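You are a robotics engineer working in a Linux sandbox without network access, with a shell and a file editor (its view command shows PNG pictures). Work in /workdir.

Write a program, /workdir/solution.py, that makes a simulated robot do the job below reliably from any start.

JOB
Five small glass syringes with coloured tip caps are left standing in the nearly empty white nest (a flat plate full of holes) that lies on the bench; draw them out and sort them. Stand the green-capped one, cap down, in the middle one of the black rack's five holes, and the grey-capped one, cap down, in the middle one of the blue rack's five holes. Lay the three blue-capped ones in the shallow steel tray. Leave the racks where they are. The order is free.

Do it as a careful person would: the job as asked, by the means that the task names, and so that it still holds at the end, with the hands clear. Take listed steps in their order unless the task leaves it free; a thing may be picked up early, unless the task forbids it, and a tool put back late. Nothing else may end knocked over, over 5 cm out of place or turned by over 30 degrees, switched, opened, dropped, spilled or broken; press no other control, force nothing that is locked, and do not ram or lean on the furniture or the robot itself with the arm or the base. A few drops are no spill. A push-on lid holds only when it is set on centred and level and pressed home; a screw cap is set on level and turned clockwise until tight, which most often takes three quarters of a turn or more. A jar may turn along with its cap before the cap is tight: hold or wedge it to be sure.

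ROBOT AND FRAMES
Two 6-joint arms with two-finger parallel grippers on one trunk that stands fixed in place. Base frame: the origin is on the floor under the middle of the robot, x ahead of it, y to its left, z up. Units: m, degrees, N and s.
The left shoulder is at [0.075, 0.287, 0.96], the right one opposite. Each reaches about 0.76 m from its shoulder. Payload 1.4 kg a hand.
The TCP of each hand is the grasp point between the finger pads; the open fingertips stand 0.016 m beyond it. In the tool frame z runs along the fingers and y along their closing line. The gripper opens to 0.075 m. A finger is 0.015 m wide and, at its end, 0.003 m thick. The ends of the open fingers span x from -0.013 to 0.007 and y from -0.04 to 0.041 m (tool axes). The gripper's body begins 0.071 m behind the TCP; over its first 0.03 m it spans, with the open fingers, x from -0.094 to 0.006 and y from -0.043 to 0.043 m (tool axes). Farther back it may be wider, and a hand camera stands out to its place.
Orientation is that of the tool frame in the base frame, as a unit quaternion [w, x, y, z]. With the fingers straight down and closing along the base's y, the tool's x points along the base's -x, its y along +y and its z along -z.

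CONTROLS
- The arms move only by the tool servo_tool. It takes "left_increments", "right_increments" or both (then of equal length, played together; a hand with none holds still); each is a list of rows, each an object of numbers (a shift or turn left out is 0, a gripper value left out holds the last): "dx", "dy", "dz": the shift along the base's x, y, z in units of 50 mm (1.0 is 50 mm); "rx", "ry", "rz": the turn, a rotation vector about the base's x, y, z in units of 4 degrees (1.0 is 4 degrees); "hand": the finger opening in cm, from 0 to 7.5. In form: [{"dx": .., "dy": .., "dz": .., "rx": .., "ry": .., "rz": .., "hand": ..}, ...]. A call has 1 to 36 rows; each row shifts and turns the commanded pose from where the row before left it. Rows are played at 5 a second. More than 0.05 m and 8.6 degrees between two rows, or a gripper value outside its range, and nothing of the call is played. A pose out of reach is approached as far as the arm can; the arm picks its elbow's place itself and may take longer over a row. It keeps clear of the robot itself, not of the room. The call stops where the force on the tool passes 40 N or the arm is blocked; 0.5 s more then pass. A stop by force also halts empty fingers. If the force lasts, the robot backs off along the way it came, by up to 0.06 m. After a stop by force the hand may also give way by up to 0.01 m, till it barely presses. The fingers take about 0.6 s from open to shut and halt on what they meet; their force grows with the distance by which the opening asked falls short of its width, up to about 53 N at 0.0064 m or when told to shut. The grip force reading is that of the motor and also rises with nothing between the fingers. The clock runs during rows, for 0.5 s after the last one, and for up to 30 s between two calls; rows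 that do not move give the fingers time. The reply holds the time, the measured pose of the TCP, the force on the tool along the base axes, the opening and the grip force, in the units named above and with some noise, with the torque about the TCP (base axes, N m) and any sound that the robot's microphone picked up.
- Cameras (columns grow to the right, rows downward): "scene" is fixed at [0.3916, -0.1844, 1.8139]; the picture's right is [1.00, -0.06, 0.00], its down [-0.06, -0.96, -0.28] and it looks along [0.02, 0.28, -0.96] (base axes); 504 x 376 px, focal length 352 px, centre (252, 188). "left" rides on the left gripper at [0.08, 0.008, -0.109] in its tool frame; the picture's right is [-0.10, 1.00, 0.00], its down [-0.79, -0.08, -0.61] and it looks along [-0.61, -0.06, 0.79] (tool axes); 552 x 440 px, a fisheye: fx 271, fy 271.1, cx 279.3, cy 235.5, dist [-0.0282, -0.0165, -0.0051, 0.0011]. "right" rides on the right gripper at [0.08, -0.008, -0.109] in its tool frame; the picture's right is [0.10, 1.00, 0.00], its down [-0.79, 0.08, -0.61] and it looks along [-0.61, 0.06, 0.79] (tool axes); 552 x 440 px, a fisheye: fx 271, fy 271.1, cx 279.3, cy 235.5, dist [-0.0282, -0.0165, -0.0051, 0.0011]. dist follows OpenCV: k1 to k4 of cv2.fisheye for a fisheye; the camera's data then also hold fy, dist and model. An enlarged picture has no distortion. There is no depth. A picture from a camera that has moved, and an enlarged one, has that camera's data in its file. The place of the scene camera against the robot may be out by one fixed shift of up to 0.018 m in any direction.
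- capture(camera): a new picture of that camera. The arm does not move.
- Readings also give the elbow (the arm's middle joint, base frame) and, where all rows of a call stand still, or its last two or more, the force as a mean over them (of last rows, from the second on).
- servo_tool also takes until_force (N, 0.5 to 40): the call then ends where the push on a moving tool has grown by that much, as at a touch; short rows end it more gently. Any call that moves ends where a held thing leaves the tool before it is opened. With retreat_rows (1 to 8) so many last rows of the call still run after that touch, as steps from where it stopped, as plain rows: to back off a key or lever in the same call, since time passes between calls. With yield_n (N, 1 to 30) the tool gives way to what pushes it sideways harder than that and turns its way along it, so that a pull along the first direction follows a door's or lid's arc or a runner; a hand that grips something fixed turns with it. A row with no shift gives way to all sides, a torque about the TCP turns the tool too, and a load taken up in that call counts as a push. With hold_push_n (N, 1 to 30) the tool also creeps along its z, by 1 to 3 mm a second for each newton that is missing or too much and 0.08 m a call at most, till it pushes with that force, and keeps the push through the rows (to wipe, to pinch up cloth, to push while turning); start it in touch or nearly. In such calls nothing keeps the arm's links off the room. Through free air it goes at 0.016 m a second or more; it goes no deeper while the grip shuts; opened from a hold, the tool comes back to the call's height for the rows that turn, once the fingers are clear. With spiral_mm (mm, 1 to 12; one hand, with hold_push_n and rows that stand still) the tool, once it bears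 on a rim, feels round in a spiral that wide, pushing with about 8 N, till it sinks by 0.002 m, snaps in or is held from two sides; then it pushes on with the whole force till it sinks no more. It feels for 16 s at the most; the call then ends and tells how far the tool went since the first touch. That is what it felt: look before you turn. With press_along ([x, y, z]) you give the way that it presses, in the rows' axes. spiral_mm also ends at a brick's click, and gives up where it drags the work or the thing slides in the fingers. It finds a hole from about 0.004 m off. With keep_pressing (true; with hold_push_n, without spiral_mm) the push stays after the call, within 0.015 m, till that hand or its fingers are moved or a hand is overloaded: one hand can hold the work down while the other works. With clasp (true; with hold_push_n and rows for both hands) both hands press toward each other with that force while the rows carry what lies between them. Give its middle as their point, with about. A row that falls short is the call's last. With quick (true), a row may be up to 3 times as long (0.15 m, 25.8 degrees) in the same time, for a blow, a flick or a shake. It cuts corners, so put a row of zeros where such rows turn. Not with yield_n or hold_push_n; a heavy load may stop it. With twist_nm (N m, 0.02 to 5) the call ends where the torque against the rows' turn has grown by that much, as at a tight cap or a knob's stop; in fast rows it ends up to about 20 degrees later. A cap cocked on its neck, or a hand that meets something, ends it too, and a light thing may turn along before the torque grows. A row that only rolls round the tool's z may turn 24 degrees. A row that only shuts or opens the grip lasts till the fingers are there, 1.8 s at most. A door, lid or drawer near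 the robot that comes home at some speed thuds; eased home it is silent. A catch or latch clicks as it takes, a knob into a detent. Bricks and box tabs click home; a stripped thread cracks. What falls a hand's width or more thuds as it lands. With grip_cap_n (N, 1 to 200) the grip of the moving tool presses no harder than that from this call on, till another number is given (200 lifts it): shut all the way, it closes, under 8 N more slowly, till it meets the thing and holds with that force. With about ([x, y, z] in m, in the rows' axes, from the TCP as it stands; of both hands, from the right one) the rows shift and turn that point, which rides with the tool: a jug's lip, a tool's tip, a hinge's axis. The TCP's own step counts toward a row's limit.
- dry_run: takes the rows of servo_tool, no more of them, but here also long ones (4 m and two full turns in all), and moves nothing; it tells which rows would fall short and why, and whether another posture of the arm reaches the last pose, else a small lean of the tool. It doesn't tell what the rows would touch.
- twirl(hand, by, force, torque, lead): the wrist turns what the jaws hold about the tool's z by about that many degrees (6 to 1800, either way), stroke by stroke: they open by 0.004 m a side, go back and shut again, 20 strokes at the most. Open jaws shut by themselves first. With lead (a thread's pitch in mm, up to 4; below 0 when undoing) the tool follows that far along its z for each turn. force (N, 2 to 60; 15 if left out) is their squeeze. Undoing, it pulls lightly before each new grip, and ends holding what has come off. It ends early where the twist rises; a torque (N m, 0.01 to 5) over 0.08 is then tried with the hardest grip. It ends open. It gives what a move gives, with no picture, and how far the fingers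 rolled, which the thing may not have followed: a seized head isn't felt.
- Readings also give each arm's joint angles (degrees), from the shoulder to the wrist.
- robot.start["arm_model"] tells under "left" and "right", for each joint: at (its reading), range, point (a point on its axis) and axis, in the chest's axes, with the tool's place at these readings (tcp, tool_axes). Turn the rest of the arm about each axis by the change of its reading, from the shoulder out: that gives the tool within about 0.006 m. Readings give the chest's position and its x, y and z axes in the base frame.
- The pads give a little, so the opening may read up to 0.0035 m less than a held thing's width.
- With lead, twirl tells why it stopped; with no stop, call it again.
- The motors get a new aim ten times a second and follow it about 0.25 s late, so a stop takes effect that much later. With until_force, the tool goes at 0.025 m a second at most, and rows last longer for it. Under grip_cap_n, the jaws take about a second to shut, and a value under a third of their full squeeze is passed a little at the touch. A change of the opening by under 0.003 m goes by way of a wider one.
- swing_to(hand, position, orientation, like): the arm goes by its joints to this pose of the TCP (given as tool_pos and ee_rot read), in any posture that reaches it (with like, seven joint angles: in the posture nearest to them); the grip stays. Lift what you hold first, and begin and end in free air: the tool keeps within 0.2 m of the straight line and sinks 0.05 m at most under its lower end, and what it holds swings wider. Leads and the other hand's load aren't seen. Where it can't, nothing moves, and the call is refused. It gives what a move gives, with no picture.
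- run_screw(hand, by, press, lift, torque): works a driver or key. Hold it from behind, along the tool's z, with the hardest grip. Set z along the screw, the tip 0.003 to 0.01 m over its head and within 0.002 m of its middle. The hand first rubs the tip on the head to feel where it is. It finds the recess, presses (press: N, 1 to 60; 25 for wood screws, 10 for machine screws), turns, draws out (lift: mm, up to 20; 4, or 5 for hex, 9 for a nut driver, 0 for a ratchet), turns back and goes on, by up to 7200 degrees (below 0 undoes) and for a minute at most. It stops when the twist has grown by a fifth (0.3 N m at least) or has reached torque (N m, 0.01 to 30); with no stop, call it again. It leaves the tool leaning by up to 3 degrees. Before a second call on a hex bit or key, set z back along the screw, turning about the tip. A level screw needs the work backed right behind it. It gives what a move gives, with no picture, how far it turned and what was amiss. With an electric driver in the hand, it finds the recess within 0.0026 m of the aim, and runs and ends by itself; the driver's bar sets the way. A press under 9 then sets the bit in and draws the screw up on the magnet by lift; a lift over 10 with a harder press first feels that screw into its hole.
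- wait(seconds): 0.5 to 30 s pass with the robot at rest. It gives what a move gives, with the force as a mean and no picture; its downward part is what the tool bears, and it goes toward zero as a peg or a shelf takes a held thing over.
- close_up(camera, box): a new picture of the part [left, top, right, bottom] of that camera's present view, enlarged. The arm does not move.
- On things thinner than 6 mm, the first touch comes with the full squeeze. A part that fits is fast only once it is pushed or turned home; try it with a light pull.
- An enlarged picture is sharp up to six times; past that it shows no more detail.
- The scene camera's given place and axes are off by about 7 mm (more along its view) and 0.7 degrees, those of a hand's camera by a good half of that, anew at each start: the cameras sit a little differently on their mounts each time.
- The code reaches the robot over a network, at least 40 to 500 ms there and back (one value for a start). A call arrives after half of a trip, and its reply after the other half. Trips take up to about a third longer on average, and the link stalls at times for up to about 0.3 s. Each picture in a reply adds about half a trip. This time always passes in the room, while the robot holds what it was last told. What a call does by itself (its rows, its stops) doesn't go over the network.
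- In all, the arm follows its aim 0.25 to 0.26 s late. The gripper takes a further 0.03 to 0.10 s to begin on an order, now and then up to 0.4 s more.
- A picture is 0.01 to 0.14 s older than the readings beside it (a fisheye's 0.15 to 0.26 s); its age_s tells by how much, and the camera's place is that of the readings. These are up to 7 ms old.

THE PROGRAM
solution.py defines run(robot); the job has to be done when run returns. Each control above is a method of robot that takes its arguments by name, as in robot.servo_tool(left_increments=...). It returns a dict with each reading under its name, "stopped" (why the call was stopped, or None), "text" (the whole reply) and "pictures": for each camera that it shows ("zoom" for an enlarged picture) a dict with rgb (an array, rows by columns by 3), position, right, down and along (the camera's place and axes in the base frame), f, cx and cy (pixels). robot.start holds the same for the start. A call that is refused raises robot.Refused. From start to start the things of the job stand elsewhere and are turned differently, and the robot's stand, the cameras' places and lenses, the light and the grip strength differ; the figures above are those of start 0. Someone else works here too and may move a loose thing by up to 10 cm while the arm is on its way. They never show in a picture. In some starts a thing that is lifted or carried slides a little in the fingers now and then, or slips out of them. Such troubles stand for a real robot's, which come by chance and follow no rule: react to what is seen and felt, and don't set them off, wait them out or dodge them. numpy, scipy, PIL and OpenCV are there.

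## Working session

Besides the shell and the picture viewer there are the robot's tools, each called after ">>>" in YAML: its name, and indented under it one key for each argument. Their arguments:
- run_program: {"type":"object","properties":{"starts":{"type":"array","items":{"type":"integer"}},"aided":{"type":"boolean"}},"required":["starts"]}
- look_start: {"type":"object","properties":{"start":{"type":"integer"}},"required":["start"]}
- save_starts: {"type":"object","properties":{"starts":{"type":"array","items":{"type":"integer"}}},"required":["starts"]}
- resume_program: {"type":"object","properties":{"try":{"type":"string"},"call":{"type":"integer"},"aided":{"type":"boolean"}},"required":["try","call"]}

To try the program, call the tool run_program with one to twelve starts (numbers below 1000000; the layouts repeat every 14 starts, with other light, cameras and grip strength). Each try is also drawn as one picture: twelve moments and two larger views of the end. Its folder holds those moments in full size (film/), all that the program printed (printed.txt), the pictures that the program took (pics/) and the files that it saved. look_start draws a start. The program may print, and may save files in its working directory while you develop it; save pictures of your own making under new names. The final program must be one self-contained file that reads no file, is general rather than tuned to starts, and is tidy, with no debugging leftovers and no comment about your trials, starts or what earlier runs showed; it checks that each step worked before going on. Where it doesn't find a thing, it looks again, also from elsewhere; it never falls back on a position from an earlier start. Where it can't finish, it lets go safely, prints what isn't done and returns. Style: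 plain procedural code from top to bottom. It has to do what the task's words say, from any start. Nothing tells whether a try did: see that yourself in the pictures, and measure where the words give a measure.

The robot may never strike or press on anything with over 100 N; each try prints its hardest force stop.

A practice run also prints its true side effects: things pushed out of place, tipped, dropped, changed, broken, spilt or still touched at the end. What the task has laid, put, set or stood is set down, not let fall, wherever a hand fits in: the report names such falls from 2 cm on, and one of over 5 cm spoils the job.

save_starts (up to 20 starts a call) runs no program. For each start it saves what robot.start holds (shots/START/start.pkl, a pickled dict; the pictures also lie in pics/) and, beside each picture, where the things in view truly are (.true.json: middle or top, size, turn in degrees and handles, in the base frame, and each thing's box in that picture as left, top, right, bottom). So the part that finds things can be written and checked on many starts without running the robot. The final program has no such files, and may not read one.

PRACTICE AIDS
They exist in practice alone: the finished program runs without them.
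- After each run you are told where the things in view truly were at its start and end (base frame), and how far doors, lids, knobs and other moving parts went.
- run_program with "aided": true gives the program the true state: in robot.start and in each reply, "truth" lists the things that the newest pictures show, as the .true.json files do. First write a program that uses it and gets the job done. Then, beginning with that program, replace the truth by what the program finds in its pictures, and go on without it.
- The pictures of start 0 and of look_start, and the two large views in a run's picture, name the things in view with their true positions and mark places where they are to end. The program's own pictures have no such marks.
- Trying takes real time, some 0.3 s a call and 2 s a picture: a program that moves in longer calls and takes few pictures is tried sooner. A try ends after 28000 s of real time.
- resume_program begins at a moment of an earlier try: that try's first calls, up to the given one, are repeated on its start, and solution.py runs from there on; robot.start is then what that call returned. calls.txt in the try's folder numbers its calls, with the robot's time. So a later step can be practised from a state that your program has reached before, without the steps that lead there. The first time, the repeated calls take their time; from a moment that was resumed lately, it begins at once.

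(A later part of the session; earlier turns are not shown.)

```bash
cd /workdir; cat dev/p2.py
```

```text
# ---------------------------------------------------------------- pictures
# A view is a picture with the camera's pose in the frame that is being worked in.

def camera_pose(picture):
    axes = np.array([picture["right"], picture["down"], picture["along"]]).T
    return frame(picture["position"], turn_of(axes))


def moved(view, motion):
    return dict(view, pose=motion @ view["pose"])


def fisheye_factor(view, angle):
    return np.polyval([*view["dist"][::-1], 1], angle ** 2)


def project(view, points):
    d = (np.asarray(points) - view["pose"][:3, 3]) @ view["pose"][:3, :3]
    scale = 1 / np.maximum(d[..., 2:], 1e-4)
    if view.get("model") == "fisheye":
        off_axis = norm(d[..., :2], axis=-1, keepdims=True) + 1e-12
        angle = np.minimum(np.arctan2(off_axis, d[..., 2:]), 1.5)
        scale = angle * fisheye_factor(view, angle) / off_axis
    return view["f"] * scale * d[..., :2] + (view["cx"] - 0.5, view["cy"] - 0.5)


def inside(view, pixels):
    lit = view.get("model") != "fisheye" or norm(pixels - (view["cx"], view["cy"]), axis=-1) < 1.03 * view["f"]
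    return lit & ((pixels > 1) & (pixels < np.array(view["rgb"].shape[1::-1]) - 2)).all(-1)


def sample(image, pixels):
    pixels = np.clip(pixels, -9, 9999).astype(np.float32)
    return cv2.remap(image, pixels[..., 0], pixels[..., 1], cv2.INTER_LINEAR, borderMode=cv2.BORDER_REPLICATE)


def brightness(view):
    return view["rgb"].mean(2, dtype=np.float32)


def level_grid(low, high, height, step):
    x, y = np.meshgrid(np.arange(low[0], high[0], step), np.arange(low[1], high[1], step))
    return np.dstack([x, y, np.full_like(x, height)])


def vertex(before, peak, after):
    """Where a parabola through three samples peaks, counted from the middle one."""
    return np.clip((after - before) / (2 * (2 * peak - before - after) + 1e-9), -1, 1)


def refine(view, errors, pivot, tolerance):
    """Move the view's camera so that errors(view), in pixels, become least."""
    leeway = np.array([0.05, 0.05, 0.005, 0.01, 0.01, 0.3])
    fit = least_squares(lambda x: np.r_[errors(moved(view, nudge(x, pivot))), x / leeway], np.zeros(6),
                        loss="cauchy", f_scale=tolerance, x_scale=[1e-3] * 3 + [1e-2] * 3)
    return moved(view, nudge(fit.x, pivot))


def match_points(view, points, pixels, tolerance):
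    return refine(view, lambda trial: (project(trial, points) - pixels).ravel(), points.mean(0), tolerance)


def best_places(grid, layers):
    """Slide and turn masks over maps of the bench: the five best (score, place) pairs.

    Each layer is a map, a weight, and a function of |x| and |y| in the thing's frame that gives its mask.
    """
    step = grid[0, 1, 0] - grid[0, 0, 0]
    y, x = np.mgrid[-int(0.11 / step):int(0.11 / step) + 1, -int(0.11 / step):int(0.11 / step) + 1] * step
    yaws, scores = np.radians(np.arange(0, 180, 5)), []
    for yaw in yaws:
        along, across = abs(x * np.cos(yaw) + y * np.sin(yaw)), abs(y * np.cos(yaw) - x * np.sin(yaw))
        masks = [(image, weight, mask(along, across)) for image, weight, mask in layers]
        scores.append(sum(cv2.filter2D(image, -1, np.float32(weight * mask / mask.sum()), borderType=cv2.BORDER_CONSTANT)
                          for image, weight, mask in masks))
    best, turn = np.max(scores, 0), np.argmax(scores, 0)
    peaks = zip(*np.nonzero(best == ndimage.maximum_filter(best, int(0.05 / step))))
    return [(best[at], on_bench(*grid[at][:2], yaws[turn[at]])) for at in sorted(peaks, key=lambda at: -best[at])[:5]]


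# ---------------------------------------------------------------- the nest

def ring_map(view, grid, softness):
    """How much each point of a level grid looks like the middle of a bright ring."""
    step, pixels = grid[0, 1, 0] - grid[0, 0, 0], project(view, grid)
    top = cv2.GaussianBlur(np.log(sample(brightness(view), pixels) + 20), (0, 0), 0.8)
    slope_x, slope_y = (cv2.Sobel(top, cv2.CV_32F, k, 1 - k) / (8000 * step) for k in (1, 0))
    strength = np.hypot(slope_x, slope_y) + 0.08
    y, x = np.mgrid[-int(0.011 / step):int(0.011 / step) + 1, -int(0.011 / step):int(0.011 / step) + 1] * step
    radius = np.hypot(x, y) + 1e-9
    weight = (np.exp(-0.5 * ((radius - RING_INNER) / softness) ** 2)
              - np.exp(-0.5 * ((radius - RING_OUTER) / softness) ** 2))
    weight /= abs(weight).sum() * radius
    score = cv2.filter2D(slope_x / strength, -1, weight * x) + cv2.filter2D(slope_y / strength, -1, weight * y)
    return score * ndimage.binary_erosion(inside(view, pixels), np.ones((3, 3)), int(0.008 / step))


def find_rings(view, reach, step, softness, least):
    """Middles of the rings near the view's origin, the clearest first."""
    grid = level_grid((-reach, -reach), (reach, reach), RING_TOP, step)
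    s = ring_map(view, grid, softness)
    v, u = np.nonzero((s == ndimage.maximum_filter(s, int(0.022 / step))) & (s > least))
    fine = np.c_[vertex(s[v, u - 1], s[v, u], s[v, u + 1]), vertex(s[v - 1, u], s[v, u], s[v + 1, u]), 0 * u]
    return (grid[v, u] + fine * step)[np.argsort(-s[v, u])]


def grow_lattice(rings):
    """Grow a hexagonal lattice through the rings: those on it, and their places on it as complex numbers."""
    cell = np.array([[1, 0], [0.5, 0.75 ** 0.5]])
    flat, best = rings[:, :2] / RING_PITCH, (rings[:0], rings[:0])
    for seed in flat[:12]:
        offsets = (flat - seed) @ (1, 1j)
        heading = np.angle((offsets[abs(abs(offsets) - 1) < 0.3] ** 6).sum()) / 6
        offsets = offsets * np.exp(-1j * heading)
        steps = np.c_[offsets.real, offsets.imag] @ inv(cell)
        for radius in (1.3, 2.2, 3.2, 4.6, 6.2, 8.2, 12, 12):
            whole = np.round(steps)
            on = (norm((steps - whole) @ cell, axis=1) < (0.3 if radius < 2 else 0.17))
            on &= norm(whole @ cell, axis=1) < radius
            if on.sum() < 6:
                break
            terms = np.c_[flat, np.ones(len(flat))]
            warp = cv2.findHomography(flat[on], whole[on])[0] if radius > 3 else None
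            if warp is None:
                steps = terms @ np.linalg.lstsq(terms[on], whole[on], rcond=None)[0]
            else:
                steps = cv2.perspectiveTransform(flat[None], warp)[0]
        if on.sum() > len(best[0]):
            best = rings[on], whole[on] @ cell @ (1, 1j)
    return best


def track_nest(view):
    """Fit a view that is already within a few millimetres to the nest's rings; None if they don't match."""
    for gate in (0.0095, 0.003, 0.002):
        rings = find_rings(view, 0.11, 0.0005, 0.0005, 0.2)
        gaps = norm(rings[:, None] - HOLES, axis=2)
        near = gaps.min(1) < gate
        if near.sum() < max(12, 0.6 * len(rings)):
            return None
        view = match_points(view, HOLES[gaps.argmin(1)[near]], project(view, rings[near]), 1)
    return view


def find_nest(view):
    """Find the whole nest near the view's origin: the view in the nest's frame, or None."""
    rings, lattice = grow_lattice(find_rings(view, 0.22, 0.0007, 0.0008, 0.15))
    if len(rings) < 55:
        return None
    fits = []
    for sixth in range(3):
        turned = lattice * np.exp(1j * sixth * np.pi / 3)
        turned -= turned[abs(turned - turned.mean()).argmin()]
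        for middle in LATTICE:
            found, hole = np.nonzero(abs(turned[:, None] + middle - LATTICE) < 0.1)
            fits.append((HOLES[hole], rings[found]))
    (holes, rings), (rival, _) = sorted(fits, key=lambda fit: -len(fit[0]))[:2]
    if len(holes) < len(rival) + 2:
        return None
    spokes = [(points - points.mean(0)) @ (1, 1j, 0) for points in (holes, rings)]
    yaw = np.angle(np.vdot(*spokes))
    if abs(yaw) > np.pi / 2:
        yaw, holes = yaw + np.pi, holes * (-1, -1, 1)
    place = frame(rings.mean(0), (0, 0, yaw)) @ frame(-holes.mean(0))
    return track_nest(match_points(moved(view, inv(place)), holes, project(view, rings), 3))


def nest_candidates(view, low, high):
    """Rough places of plates full of rings on the bench, the nearest to the robot first."""
    grid = level_grid(low, high, BENCH + RING_TOP, 0.002)
    top = np.log(sample(brightness(view), project(view, grid)) + 20)
    dots = cv2.GaussianBlur(top, (0, 0), 1.2) - cv2.GaussianBlur(top, (0, 0), 3)
    grain = np.minimum(abs(np.diff(dots, axis=0, prepend=0)), abs(np.diff(dots, axis=1, prepend=0)))
    density = cv2.blur(np.clip(grain, 0.005, 0.04) - 0.005, (80, 80), borderType=cv2.BORDER_CONSTANT)
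    peaks = (density == ndimage.maximum_filter(density, 80)) & (density > 0.6 * density.max())
    return [on_bench(x, y, 0) for x, y, _ in sorted(grid[peaks], key=norm)[:4]]


def cap_signs(view):
    """How clearly each hole shows a green and a blue cap: over 1 means yes, NaN out of sight."""
    towards = unit((view["pose"][:3, 3] - HOLES) * (1, 1, 0))[:, None]
    across = np.linspace(-0.003, 0.003, 9)[:, None]

    def colour(radius, height):
        points = (HOLES[:, None] + np.cross(towards, (0, 0, 1)) * across + (0, 0, height)
                  + towards * radius * np.sqrt(1 - (across / radius) ** 2))
        pixels = project(view, points)
        logs = np.log(sample(view["rgb"].astype(np.float32), pixels) + 8).mean(1)
        return np.where(inside(view, pixels).all(1)[:, None], logs, np.nan)

    red, green, blue = (colour(CAP_RADIUS, 0.002) - np.nanmedian(colour(RING_MIDDLE, 0), 0)).T
    return {"green": (green - np.maximum(red, blue)) / 0.12, "blue": (blue - np.maximum(red, green)) / 0.12}


def take_stock(view):
    """The colour of the cap in each hole that holds a syringe.

    A grey cap is as grey as an empty hole, but its barrel breaks up the bright rings behind it.
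    """
    stock = {hole: colour for colour, signs in cap_signs(view).items() for hole in np.nonzero(signs > 1)[0]}
    eye, angles = view["pose"][:3, 3], np.radians(np.arange(0, 360, 15))
    rims = HOLES[:, None] + RING_MIDDLE * np.c_[np.cos(angles), np.sin(angles), 0 * angles]
    pixels = project(view, rims)
    tone = np.log(sample(cv2.GaussianBlur(brightness(view), (0, 0), 0.7), pixels) + 8)
    neighbours = (norm(HOLES[:, None] - HOLES, axis=2) + ~inside(view, pixels).all(1)).argsort(1)[:, :13]
    broken = abs(np.median(tone[neighbours], 1) - tone)
    sight = rims.reshape(-1, 3) - eye
    part = (HOLES - eye)[:, :2] @ sight[:, :2].T / (sight[:, :2] ** 2).sum(1)
    passing = eye + part[..., None] * sight
    beside, height = norm((passing - HOLES[:, None])[..., :2], axis=2) + (part > 1), passing[..., 2]
    covered = (beside < 0.005) & (height < FLANGE_AT)
    shaded = (beside < np.where(height > 0.052, 0.011, 0.0075)) & (height < FLANGE_AT + 0.012)
    while True:
        free = inside(view, pixels) & (broken < 1) & ~shaded[list(stock)].any(0).reshape(broken.shape)
        evidence = covered @ ((np.minimum(broken, 0.25) - 0.08) * free).ravel() * (free.mean(1) > 0.7)
        if evidence.max() < 2.2:
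            return stock
        stock[evidence.argmax()] = "grey"


# ---------------------------------------------------------------- the racks and the tray

def rack_colour(view, name, pixels):
    """How much each pixel looks like the rack's colour, from 0 to 1, against the bench at some pixels."""
    rgb = cv2.GaussianBlur(view["rgb"].astype(np.float32), (0, 0), 0.7) + 8
    shown = inside(view, pixels)
    bench = sample(rgb, pixels)[shown] if shown.any() else rgb.reshape(-1, 3)
    rgb /= np.median(bench[bench.sum(1) >= np.median(bench.sum(1))], 0)
    blue = np.clip((np.log(rgb[..., 2] / rgb[..., 0]) - 0.2) / 0.25, 0, 1)
    return blue if name == "blue rack" else np.clip((0.6 - rgb.max(2)) / 0.2, 0, 1) * (1 - blue)


def rack_candidates(view, name, low, high):
    """Places where two posts and a base of the rack's colour stand on the bench, the best first."""
    grids = [level_grid(low, high, BENCH + height, 0.003) for height in (RACK_FLOOR, RACK_TOP - 0.003)]
    pixels = [project(view, grid) for grid in grids]
    colour = rack_colour(view, name, pixels[0])
    base, top = (sample(colour, at) * inside(view, at) for at in pixels)
    solid = np.minimum(base, top)
    candidates = best_places(grids[0], [
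        (solid, 0.6, lambda x, y: (x > 0.059) & (x < 0.07) & (y < 0.024)),
        (base, 0.4, lambda x, y: (x < 0.07) & (y < 0.024)),
        (solid, -0.7, lambda x, y: (x > 0.073) & (x < 0.085) & (y < 0.03)),
        (solid, -0.7, lambda x, y: (x < 0.075) & (y > 0.027) & (y < 0.039))])
    return [place for score, place in candidates if score > 0.25]


def rack_outline(eye):
    """Points on the outline of the rack's posts and base as seen from eye, and their outward directions."""
    points, outwards = [], []
    for low, high in RACK_BOXES + [[RACK_BEVEL], [-RACK_BEVEL]]:
        for axis in np.eye(3):
            count = int((high - low) @ axis / 0.002)
            for corner in ((-1, -1), (-1, 1), (1, -1), (1, 1)):
                side = np.insert(corner, axis.argmax(), 0)
                start = np.where(side > 0, high, low)
                edge = start + np.outer(np.arange(1, count + 1) / (count + 1), (high - low) * axis)
                outward = unit(np.cross(axis, edge - eye))
                outward *= np.sign(outward @ side)[:, None]
                points.append(edge + outward * RACK_BEVEL)
                outwards.append(outward)
    points, outwards = np.vstack(points), np.vstack(outwards)
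    free = np.ones(len(points), bool)
    for gap in (0.0009, 0.0025):
        crossings = (RACK_BOXES[:, :, None] - eye) / (points + outwards * gap - eye)
        free &= (crossings.min(1).max(2) > crossings.max(1).min(2)).all(0)
    return points[free], outwards[free]


def find_edges(image, pixels, normals, reach):
    """The dark-to-bright edge near each pixel along its normal, and whether there is one."""
    offsets = np.arange(-reach - 1, reach + 1.01, 0.5)
    profile = sample(image, pixels[:, None] + offsets[:, None] * normals[:, None])
    rise, offsets = profile[:, 2:] - profile[:, :-2], offsets[1:-1]
    crest = (rise[:, 1:-1] >= rise[:, :-2]) & (rise[:, 1:-1] >= rise[:, 2:])
    at = (crest * rise[:, 1:-1] * np.exp(-0.5 * (offsets[1:-1] / reach) ** 2)).argmax(1) + 1
    before, peak, after = (rise[np.arange(len(at)), at + k] for k in (-1, 0, 1))
    shift = offsets[at] + 0.5 * vertex(before, peak, after)
    return pixels + shift[:, None] * normals, (peak > 0.2) & (peak >= before) & (peak >= after)


def find_digits(view, span=14):
    """The labels whose digit is found near its place in the view, and the pixels of those digits."""
    image, step, labels, pixels = brightness(view), 0.0002, [], []
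    for label, strokes in zip(LABELS, DIGIT_STROKES_MM):
        glyph = cv2.polylines(np.ones((370, 370), np.float32), [np.int32(np.array(strokes) * 50 + 185)], False, 0, 50)
        glyph = cv2.GaussianBlur(cv2.resize(glyph, (37, 37), interpolation=cv2.INTER_AREA), (0, 0), 1.3)
        half = (18 + span) * step
        patch = sample(image, project(view, level_grid(label - half, label + half + step / 2, label[2], step)))
        s = cv2.matchTemplate(patch, glyph, cv2.TM_CCOEFF_NORMED)
        v, u = np.array(np.unravel_index(s[1:-1, 1:-1].argmax(), (2 * span - 1,) * 2)) + 1
        shift = np.array([u + vertex(*s[v, u - 1:u + 2]) - span, v + vertex(*s[v - 1:v + 2, u]) - span, 0])
        if s[v, u] > 0.75 and inside(view, project(view, label)):
            labels.append(label)
            pixels.append(project(view, label + shift * step))
    return np.reshape(labels, (-1, 3)), np.reshape(pixels, (-1, 2))


def track_rack(view, reaches=(0.004, 0.0025, 0.0015, 0.001, 0.001)):
    """Fit a view to the rack's outline and digits; None if too little of them matches or the rack comes out tilted."""
    image = cv2.GaussianBlur(np.sqrt(view["rgb"][..., 0].astype(np.float32)), (0, 0), 0.8)
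    pivot, up = np.array([0, 0, RACK_TOP]), view["pose"][2, :3]
    for reach in reaches:
        points, outwards = rack_outline(view["pose"][:3, 3])
        pixels = project(view, points)
        normals = unit(project(view, points + 0.001 * outwards) - pixels)
        reach = max(2.5, reach * view["f"] / norm(view["pose"][:3, 3] - pivot))
        edges, found = find_edges(image, pixels, normals, reach)
        weights = found * inside(view, pixels) * np.where(points[:, 2] < 0.002, 0.3, 1)
        labels, digits = find_digits(view)

        def errors(trial):
            return np.r_[((project(trial, points) - edges) * normals).sum(1) * weights,
                         np.tile((project(trial, labels) - digits).ravel(), 6)]

        view = refine(view, errors, pivot, max(0.7, reach / 6))
    matched = (abs(errors(view)[:len(points)]) < 1) & (weights > 0)
    digits_matched = (norm(project(view, labels) - digits, axis=1) < 1.5).sum()
    return view if matched.mean() > 0.4 and digits_matched >= 2 and norm(view["pose"][2, :3] - up) < 0.1 else None


def find_rack(view):
    """Fit a view to a rack that is roughly at its origin, either way round."""
    for yaw in (0, np.pi):
        fitted = track_rack(moved(view, frame(rotation=(0, 0, yaw))), (0.009, 0.006, 0.004, 0.002, 0.001, 0.001))
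        if fitted is not None:
            return fitted
    return None


def stands_in_rack(view):
    """Whether the concentric edges of a flange show over the rack's middle hole."""
    grid = level_grid((-0.014, -0.014), (0.014, 0.014), RACK_FLOOR + FLANGE_AT, 0.0002)
    top = cv2.GaussianBlur(np.log(sample(brightness(view), project(view, grid)) + 15), (0, 0), 1.5)
    slope = np.gradient(top, axis=1) + 1j * np.gradient(top, axis=0)
    spokes = grid[26:-25, 26:-25] @ (1, 1j, 0)
    band = (abs(spokes) > FLANGE_RADIUS / 2) & (abs(spokes) < FLANGE_RADIUS)
    rings = band * np.exp(2j * np.angle(spokes)) / band.sum()
    return signal.correlate(slope ** 2 / (abs(slope) ** 2 + 1e-4), rings, "valid").real.max() > 0.36


def find_tray(view, low, high):
    """How well the dark band of the tray's wall shows on the bench, and where it shows best."""
    grid = level_grid(low, high, BENCH + TRAY_TOP / 2, 0.0025)
    pixels = project(view, grid)
    top = cv2.GaussianBlur(np.log(sample(brightness(view), pixels) + 8), (0, 0), 0.8)
    band = cv2.morphologyEx(top, cv2.MORPH_BLACKHAT, cv2.getStructuringElement(cv2.MORPH_ELLIPSE, (17, 17)))
    band = np.clip(band / 0.5, 0, 1) * inside(view, pixels)

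    def depth(x, y):
        return np.minimum(TRAY_HALF[0] - x, TRAY_HALF[1] - y)

    return best_places(grid, [(band, 1, lambda x, y: abs(depth(x, y) - 0.004) < 0.003),
                              (band, -1, lambda x, y: abs(depth(x, y) - 0.026) < 0.006)])[0]


def caps_in_tray(view):
    """The middles of the blue caps that lie in the tray. Caps that touch share one middle."""
    step = 0.001
    grid = apply(places["tray"], level_grid(-TRAY_HALF, TRAY_HALF, TRAY_FLOOR + CAP_RADIUS, step))
    pixels = project(view, grid)
    logs = np.log(sample(view["rgb"].astype(np.float32), pixels) + 8)
    red, green, blue = np.moveaxis(logs - np.median(logs, (0, 1)), 2, 0)
    labels, count = ndimage.label((blue - np.maximum(red, green) > 0.2) & inside(view, pixels))
    blobs = [grid[labels == k + 1] for k in range(count)]
    return np.reshape([blob.mean(0) for blob in blobs for _ in range(round(len(blob) * step ** 2 / CAP_AREA))], (-1, 3))


def bare_spot(view, hand):
    """The plainest place on the bench within easy reach of a hand."""
    grid = level_grid(*WORK_AREA, BENCH + CAP_RADIUS, 0.003)
    top = np.log(sample(brightness(view), project(view, grid)) + 20)
    clutter = cv2.blur(ndimage.morphological_gradient(top, 3), (45, 45))
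    near = (abs(norm((grid - arms[hand]["base"])[..., :2], axis=2) - 0.42) < 0.06) & (grid[..., 0] > 0.4)
    return grid[near][clutter[near].argmin()]
```

```bash
cd /workdir; cat dev/p3.py
```

```text
# ---------------------------------------------------------------- the hand and what it holds

def find_fingertips(view, tips):
    """The pixels of the two dark fingertips, which the view may misplace by up to 20 mm; None if one is missing."""
    image = cv2.GaussianBlur(brightness(view), (0, 0), 0.7)
    mm, found = view["f"] * 0.001 / norm(tips[0] - view["pose"][:3, 3]), []
    apexes, bodies = project(view, tips), project(view, tips + np.sign(tips) * (0, 0.002, -0.022))
    spines = apexes + np.linspace(0.15, 1, 8)[:, None, None] * (bodies - apexes)
    between = spines + 0.2 * (spines[:, ::-1] - spines)
    round_tips = apexes + 4 * mm * np.array([(-1, 0), (-0.7, -0.7), (0, -1), (0.7, -0.7), (1, 0)])[:, None]
    shifts = mm * level_grid((-20, -20), (20, 20), 0, 0.5)[..., :2].reshape(-1, 1, 2)
    on, beside, beyond = (sample(np.log(image + 15), points.reshape(-1, 2) + shifts).mean(1)
                          for points in (spines, between, round_tips))
    shift = shifts[(beside + beyond - 2 * on).argmax()]
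    pixels = np.dstack(np.indices(image.shape)[::-1])
    for apex, body in zip(apexes + shift, bodies + shift):
        near_apex, near_body = norm(pixels - apex, axis=2) < 8 * mm, norm(pixels - body, axis=2) < 7 * mm
        if not (near_apex.any() and near_body.any()):
            return None
        dark = image < 0.7 * np.percentile(image[near_body], 15) + 0.3 * np.percentile(image[near_apex], 70)
        brush = cv2.getStructuringElement(cv2.MORPH_ELLIPSE, (int(1.6 * mm) | 1,) * 2)
        parts = ndimage.label(cv2.morphologyEx(np.uint8(dark), cv2.MORPH_OPEN, brush))[0]
        finger = pixels[(parts == np.bincount(parts[near_body], minlength=2)[1:].argmax() + 1) & near_apex]
        if not len(finger):
            return None
        lead = finger @ unit(apex - body)
        found.append(finger[lead > lead.max() - mm].mean(0))
    return np.array(found)


def fit_mount(view, opening):
    """The camera's pose on the hand that explains where a view shows the fingertips, or None."""
    tips = np.array([(FINGERTIP[0], side * (opening / 2 + FINGERTIP[1]), FINGERTIP[2]) for side in (-1, 1)])
    pixels, eye, spread = find_fingertips(view, tips), view["pose"][:3, 3], np.array([0.004] * 3 + [0.007] * 3)
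    if pixels is None:
        return None
    fit = least_squares(lambda x: np.r_[(project(moved(view, nudge(x * spread, eye)), tips) - pixels).ravel(), x],
                        np.zeros(6))
    return nudge(fit.x * spread, eye) @ view["pose"] if norm(fit.fun) < 6.5 else None


def upright_patch(view, middle, up, half_width, half_height, step=0.0002):
    """The level lines that the view shows on an upright card through a point, and the card's sideways direction."""
    sideways = unit(np.cross(view["pose"][:3, 3] - middle, up))
    rows, columns = (np.arange(-round(half / step), round(half / step) + 1) * step
                     for half in (half_height + 25 * step, half_width))
    points = middle + rows[:, None, None] * up + columns[:, None] * sideways
    patch = cv2.GaussianBlur(np.log(sample(brightness(view), project(view, points)) + 15), (0, 0), 1.5)
    return (patch - ndimage.gaussian_filter1d(patch, 10, axis=0))[25:-25], sideways


def flange_shift(view, held):
    """How far the flange has moved from where it was gripped, and how well it matched."""
    patch, sideways = upright_patch(view, held["gripped"], held["up"], 0.012, 0.024)
    s = cv2.matchTemplate(patch, held["pattern"], cv2.TM_CCOEFF_NORMED)
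    v, u = np.array(np.unravel_index(s[1:-1, 1:-1].argmax(), np.array(s.shape) - 2)) + 1
    shift = (v + vertex(*s[v - 1:v + 2, u]) - s.shape[0] // 2) * held["up"] + (u - s.shape[1] // 2) * sideways
    return shift * 0.0002, s[v, u]


def cap_outlines(eye, flange, tips):
    """For each trial tip, points on the sides and the end of the cap, and their outward directions."""
    axis = unit(flange - tips)[:, None]
    sideways = unit(np.cross(axis, (eye - tips)[:, None]))
    heights = np.linspace(0.002, CAP_LENGTH - 0.001, 12)[:, None]
    radii = np.where(heights < CAP_GROOVE, CAP_RADIUS, CAP_COLLAR)
    angles = np.linspace(-0.9, 0.9, 9)[:, None]
    rim = np.cos(angles) * np.cross(sideways, axis) + np.sin(angles) * sideways
    outwards = [side * sideways + 0 * heights for side in (-1, 1)] + [rim]
    points = [axis * heights + radii * outward for outward in outwards[:2]] + [CAP_END * rim]
    return tips[:, None] + np.hstack(points), np.hstack(outwards)


def find_tip(view, flange, tip, span):
    """Search round the last known tip for the cap hanging from the flange: its tip, and how clear it is."""
    rgb = cv2.GaussianBlur(np.sqrt(view["rgb"].astype(np.float32)), (0, 0), 0.8)
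    eye = view["pose"][:3, 3]
    for reach, count in ((span, int(span / 0.0004) * 2 + 1), (0.0006, 13)):
        sideways = unit(np.cross(flange - tip, eye - tip))
        trials = np.stack(np.meshgrid(*[np.linspace(-reach, reach, count)] * 2), -1).reshape(-1, 2)
        tips = flange + FLANGE_AT * unit(tip + trials @ [sideways, unit(np.cross(sideways, flange - tip))] - flange)
        points, outwards = cap_outlines(eye, flange, tips)
        within, beyond = (sample(rgb, project(view, points + gap * outwards)) for gap in (-0.0004, 0.0004))
        contrast = norm(beyond - within, axis=2)
        blotches = norm(within - np.median(within, 1, keepdims=True), axis=2)
        scores = (contrast / (contrast + 1.5) - 0.3 * blotches / (blotches + 3)).mean(1)
        tip = tips[scores.argmax()]
    return tip, scores.max()


# ---------------------------------------------------------------- moving and looking

def true_pose(hand):
    return tool_pose(hand, arms[hand]["joints"] + arms[hand]["offsets"])


def read_pose(reply, hand):
    w, x, y, z = reply[hand + "_ee_rot"]
    return frame(reply[hand + "_tool_pos"], Rotation.from_quat([x, y, z, w]).as_rotvec())


def start_arm(robot, hand):
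    pose, picture = read_pose(robot.start, hand), robot.start["pictures"][hand]
    mount = inv(pose) @ camera_pose(picture)
    arms[hand] = dict(base=np.array(robot.start["chest position"]) + (0.06, 0.3 * SIDE[hand], 0),
                      command=pose, given_mount=mount, mount=mount, calibrated=False,
                      opening=0.075, sag=np.zeros(6), offsets=np.zeros(6), held=None)
    arms[hand]["joints"] = joints_for(hand, pose)


def azimuth(hand, point):
    return np.arctan2(*(point - arms[hand]["base"])[1::-1])


def outward(hand, point, swing=0):
    """The level direction from the arm's base to a point."""
    return frame(rotation=(0, 0, azimuth(hand, point) + swing))[:3, 0]


def aim(hand, point, pitch, swing=0, tool_point=(0, 0, 0)):
    """The pose that brings a point of the tool to a place, the fingers leaning outward from straight down."""
    return (frame(point, (0, 0, azimuth(hand, point) + swing)) @ frame(rotation=(0, np.pi - pitch, 0))
            @ frame(-np.asarray(tool_point)))


def shifted(hand, tool_point, point):
    """The present pose, moved with the least turning of the wrist so that a point of the tool comes to a place."""
    now = apply(true_pose(hand), tool_point)
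    return frame(point, (0, 0, azimuth(hand, point) - azimuth(hand, now))) @ frame(-now) @ true_pose(hand)


def reachable(hand, pose, spare=0.0):
    q = joints_for(hand, pose)
    return (q[2] > JOINT_LOW[2] + spare and (q - arms[hand]["offsets"] > JOINT_LOW + spare).all()
            and (q - arms[hand]["offsets"] < JOINT_HIGH - spare).all())


def least_pitch(hand, points, degrees, swing=0, tool_point=(0, 0, 0)):
    """The smallest lean, from so many degrees up, with which the arm reaches all the points with ease."""
    for pitch in np.radians(np.arange(degrees, 68)):
        if all(reachable(hand, aim(hand, point, pitch, swing, tool_point), 0.15) for point in points):
            return pitch
    raise RuntimeError("a place is out of reach")


def play(robot, hand, poses, **options):
    """Command the poses, one a row."""
    arm = arms[hand]
    for first in range(0, len(poses), 36):
        rows = []
        for pose in poses[first:first + 36]:
            shift = (pose[:3, 3] - arm["command"][:3, 3]) / 0.05
            turn = np.degrees(turn_of(pose @ inv(arm["command"]))) / 4
            values = [*shift, *turn, 100 * arm["opening"]]
            rows.append(dict(zip(("dx", "dy", "dz", "rx", "ry", "rz", "hand"), map(float, values))))
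            arm["command"] = pose
        reply = robot.servo_tool(**{hand + "_increments": rows}, **options)
        arm["joints"], arm["width"] = joints_for(hand, read_pose(reply, hand)), reply[hand + "_width"]
        trouble = reply["stopped"] or "out of reach" in reply["text"] and "out of reach"
        if arm["held"] and arm["width"] < 0.007:
            arm["held"], trouble = None, "the syringe slipped out of the fingers"
        if trouble:
            arm["command"] = read_pose(reply, hand)
            raise RuntimeError(f"the {hand} arm stopped: {trouble}")


def move(robot, hand, *goals, straight=True, stride=0.025):
    """Go through the goals, in straight lines or by the joints, leading each joint by its friction's lag."""
    arm, path = arms[hand], [arms[hand]["joints"] + arms[hand]["offsets"]]
    for goal in goals:
        if not reachable(hand, goal, -0.05):
            raise RuntimeError("a place is out of reach")
        first, last, start = path[-1], joints_for(hand, goal), tool_pose(hand, path[-1])
        shift, turn = goal[:3, 3] - start[:3, 3], turn_of(goal @ inv(start))
        steps = int(max(norm(shift) / stride, max(norm(turn), *abs(last - first)) / 0.07)) + 1
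        for part in np.arange(1, steps + 1) / steps:
            on_line = nudge(part * np.r_[shift, turn], start[:3, 3]) @ start
            path.append(joints_for(hand, on_line) if straight else first + part * (last - first))
    wanted, way, poses = path[0], np.zeros(6), []
    for q in path[1:]:
        going = abs(q - wanted) > 0.001
        way, wanted = np.where(going, np.sign(q - wanted), way), np.where(going, q, wanted)
        poses.append(tool_pose(hand, wanted - arm["offsets"] + way * FRICTION_LAG + arm["sag"]))
    play(robot, hand, poses + poses[-1:] * 2)
    arm["sag"] += 0.6 * abs(way) * (wanted - arm["offsets"] - arm["joints"])


def set_opening(robot, hand, opening):
    arms[hand]["opening"] = opening
    play(robot, hand, [arms[hand]["command"]] * 3, grip_cap_n=GRIP_FORCE)


def box_round(view, points):
    """The part of a picture that holds the points."""
    pixels, size = project(view, points), np.array(view["rgb"].shape[1::-1])
    low = np.clip(pixels.min(0) - 4, 0, size - 40)
    return [int(edge) for edge in (*low, *np.clip(pixels.max(0) + 4, low + 39, size - 1))]


def corners(place, half_x, half_y, top):
    return apply(place, [(x, y, z) for x in (-half_x, half_x) for y in (-half_y, half_y) for z in (0, top)])


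def take_picture(robot, camera, pose, points):
    if points is None:
        return robot.capture(camera=camera)["pictures"][camera]
    box = box_round(dict(robot.start["pictures"][camera], pose=pose), points)
    return robot.close_up(camera=camera, box=box)["pictures"]["zoom"]


def look(robot, camera, points=None):
    """A camera's view in the base frame, once it is at rest: whole, or the part round some points enlarged."""
    if camera == "scene":
        pose = camera_pose(robot.start["pictures"][camera])
        return dict(take_picture(robot, camera, pose, points), pose=pose)
    arm = arms[camera]
    for _ in range(4):
        before = true_pose(camera)
        picture = take_picture(robot, camera, before @ arm["mount"], points)
        arm["joints"] = joints_for(camera, camera_pose(picture) @ inv(arm["given_mount"]))
        if norm((true_pose(camera) - before)[:3, 3]) < 0.0008:
            break
    return dict(picture, pose=true_pose(camera) @ arm["mount"])


def adopt(hand, name, view):
    """Make the arm's joint offsets and the thing's place agree with a view fitted to that thing."""
    arm, measured = arms[hand], view["pose"] @ inv(arms[hand]["mount"])
    implied = true_pose(hand) @ inv(measured)
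    change = inv(places[name]) @ implied
    unmoved = norm(change[:2, 3]) < 0.035 and abs(yaw_of(change)) < 0.15

    def offsets(x):
        return joints_for(hand, on_bench(*x) @ measured) - arm["joints"]

    def surprise(x):
        gap = inv(places[name]) @ on_bench(*x)
        return np.r_[(offsets(x) - arm["offsets"]) / OFFSET_SPREAD,
                     unmoved * gap[:2, 3] / 0.012, unmoved * yaw_of(gap) / 0.012]

    best = least_squares(surprise, [*implied[:2, 3], yaw_of(implied)], x_scale=0.01).x
    arm["offsets"], places[name] = offsets(best), on_bench(*best)
```

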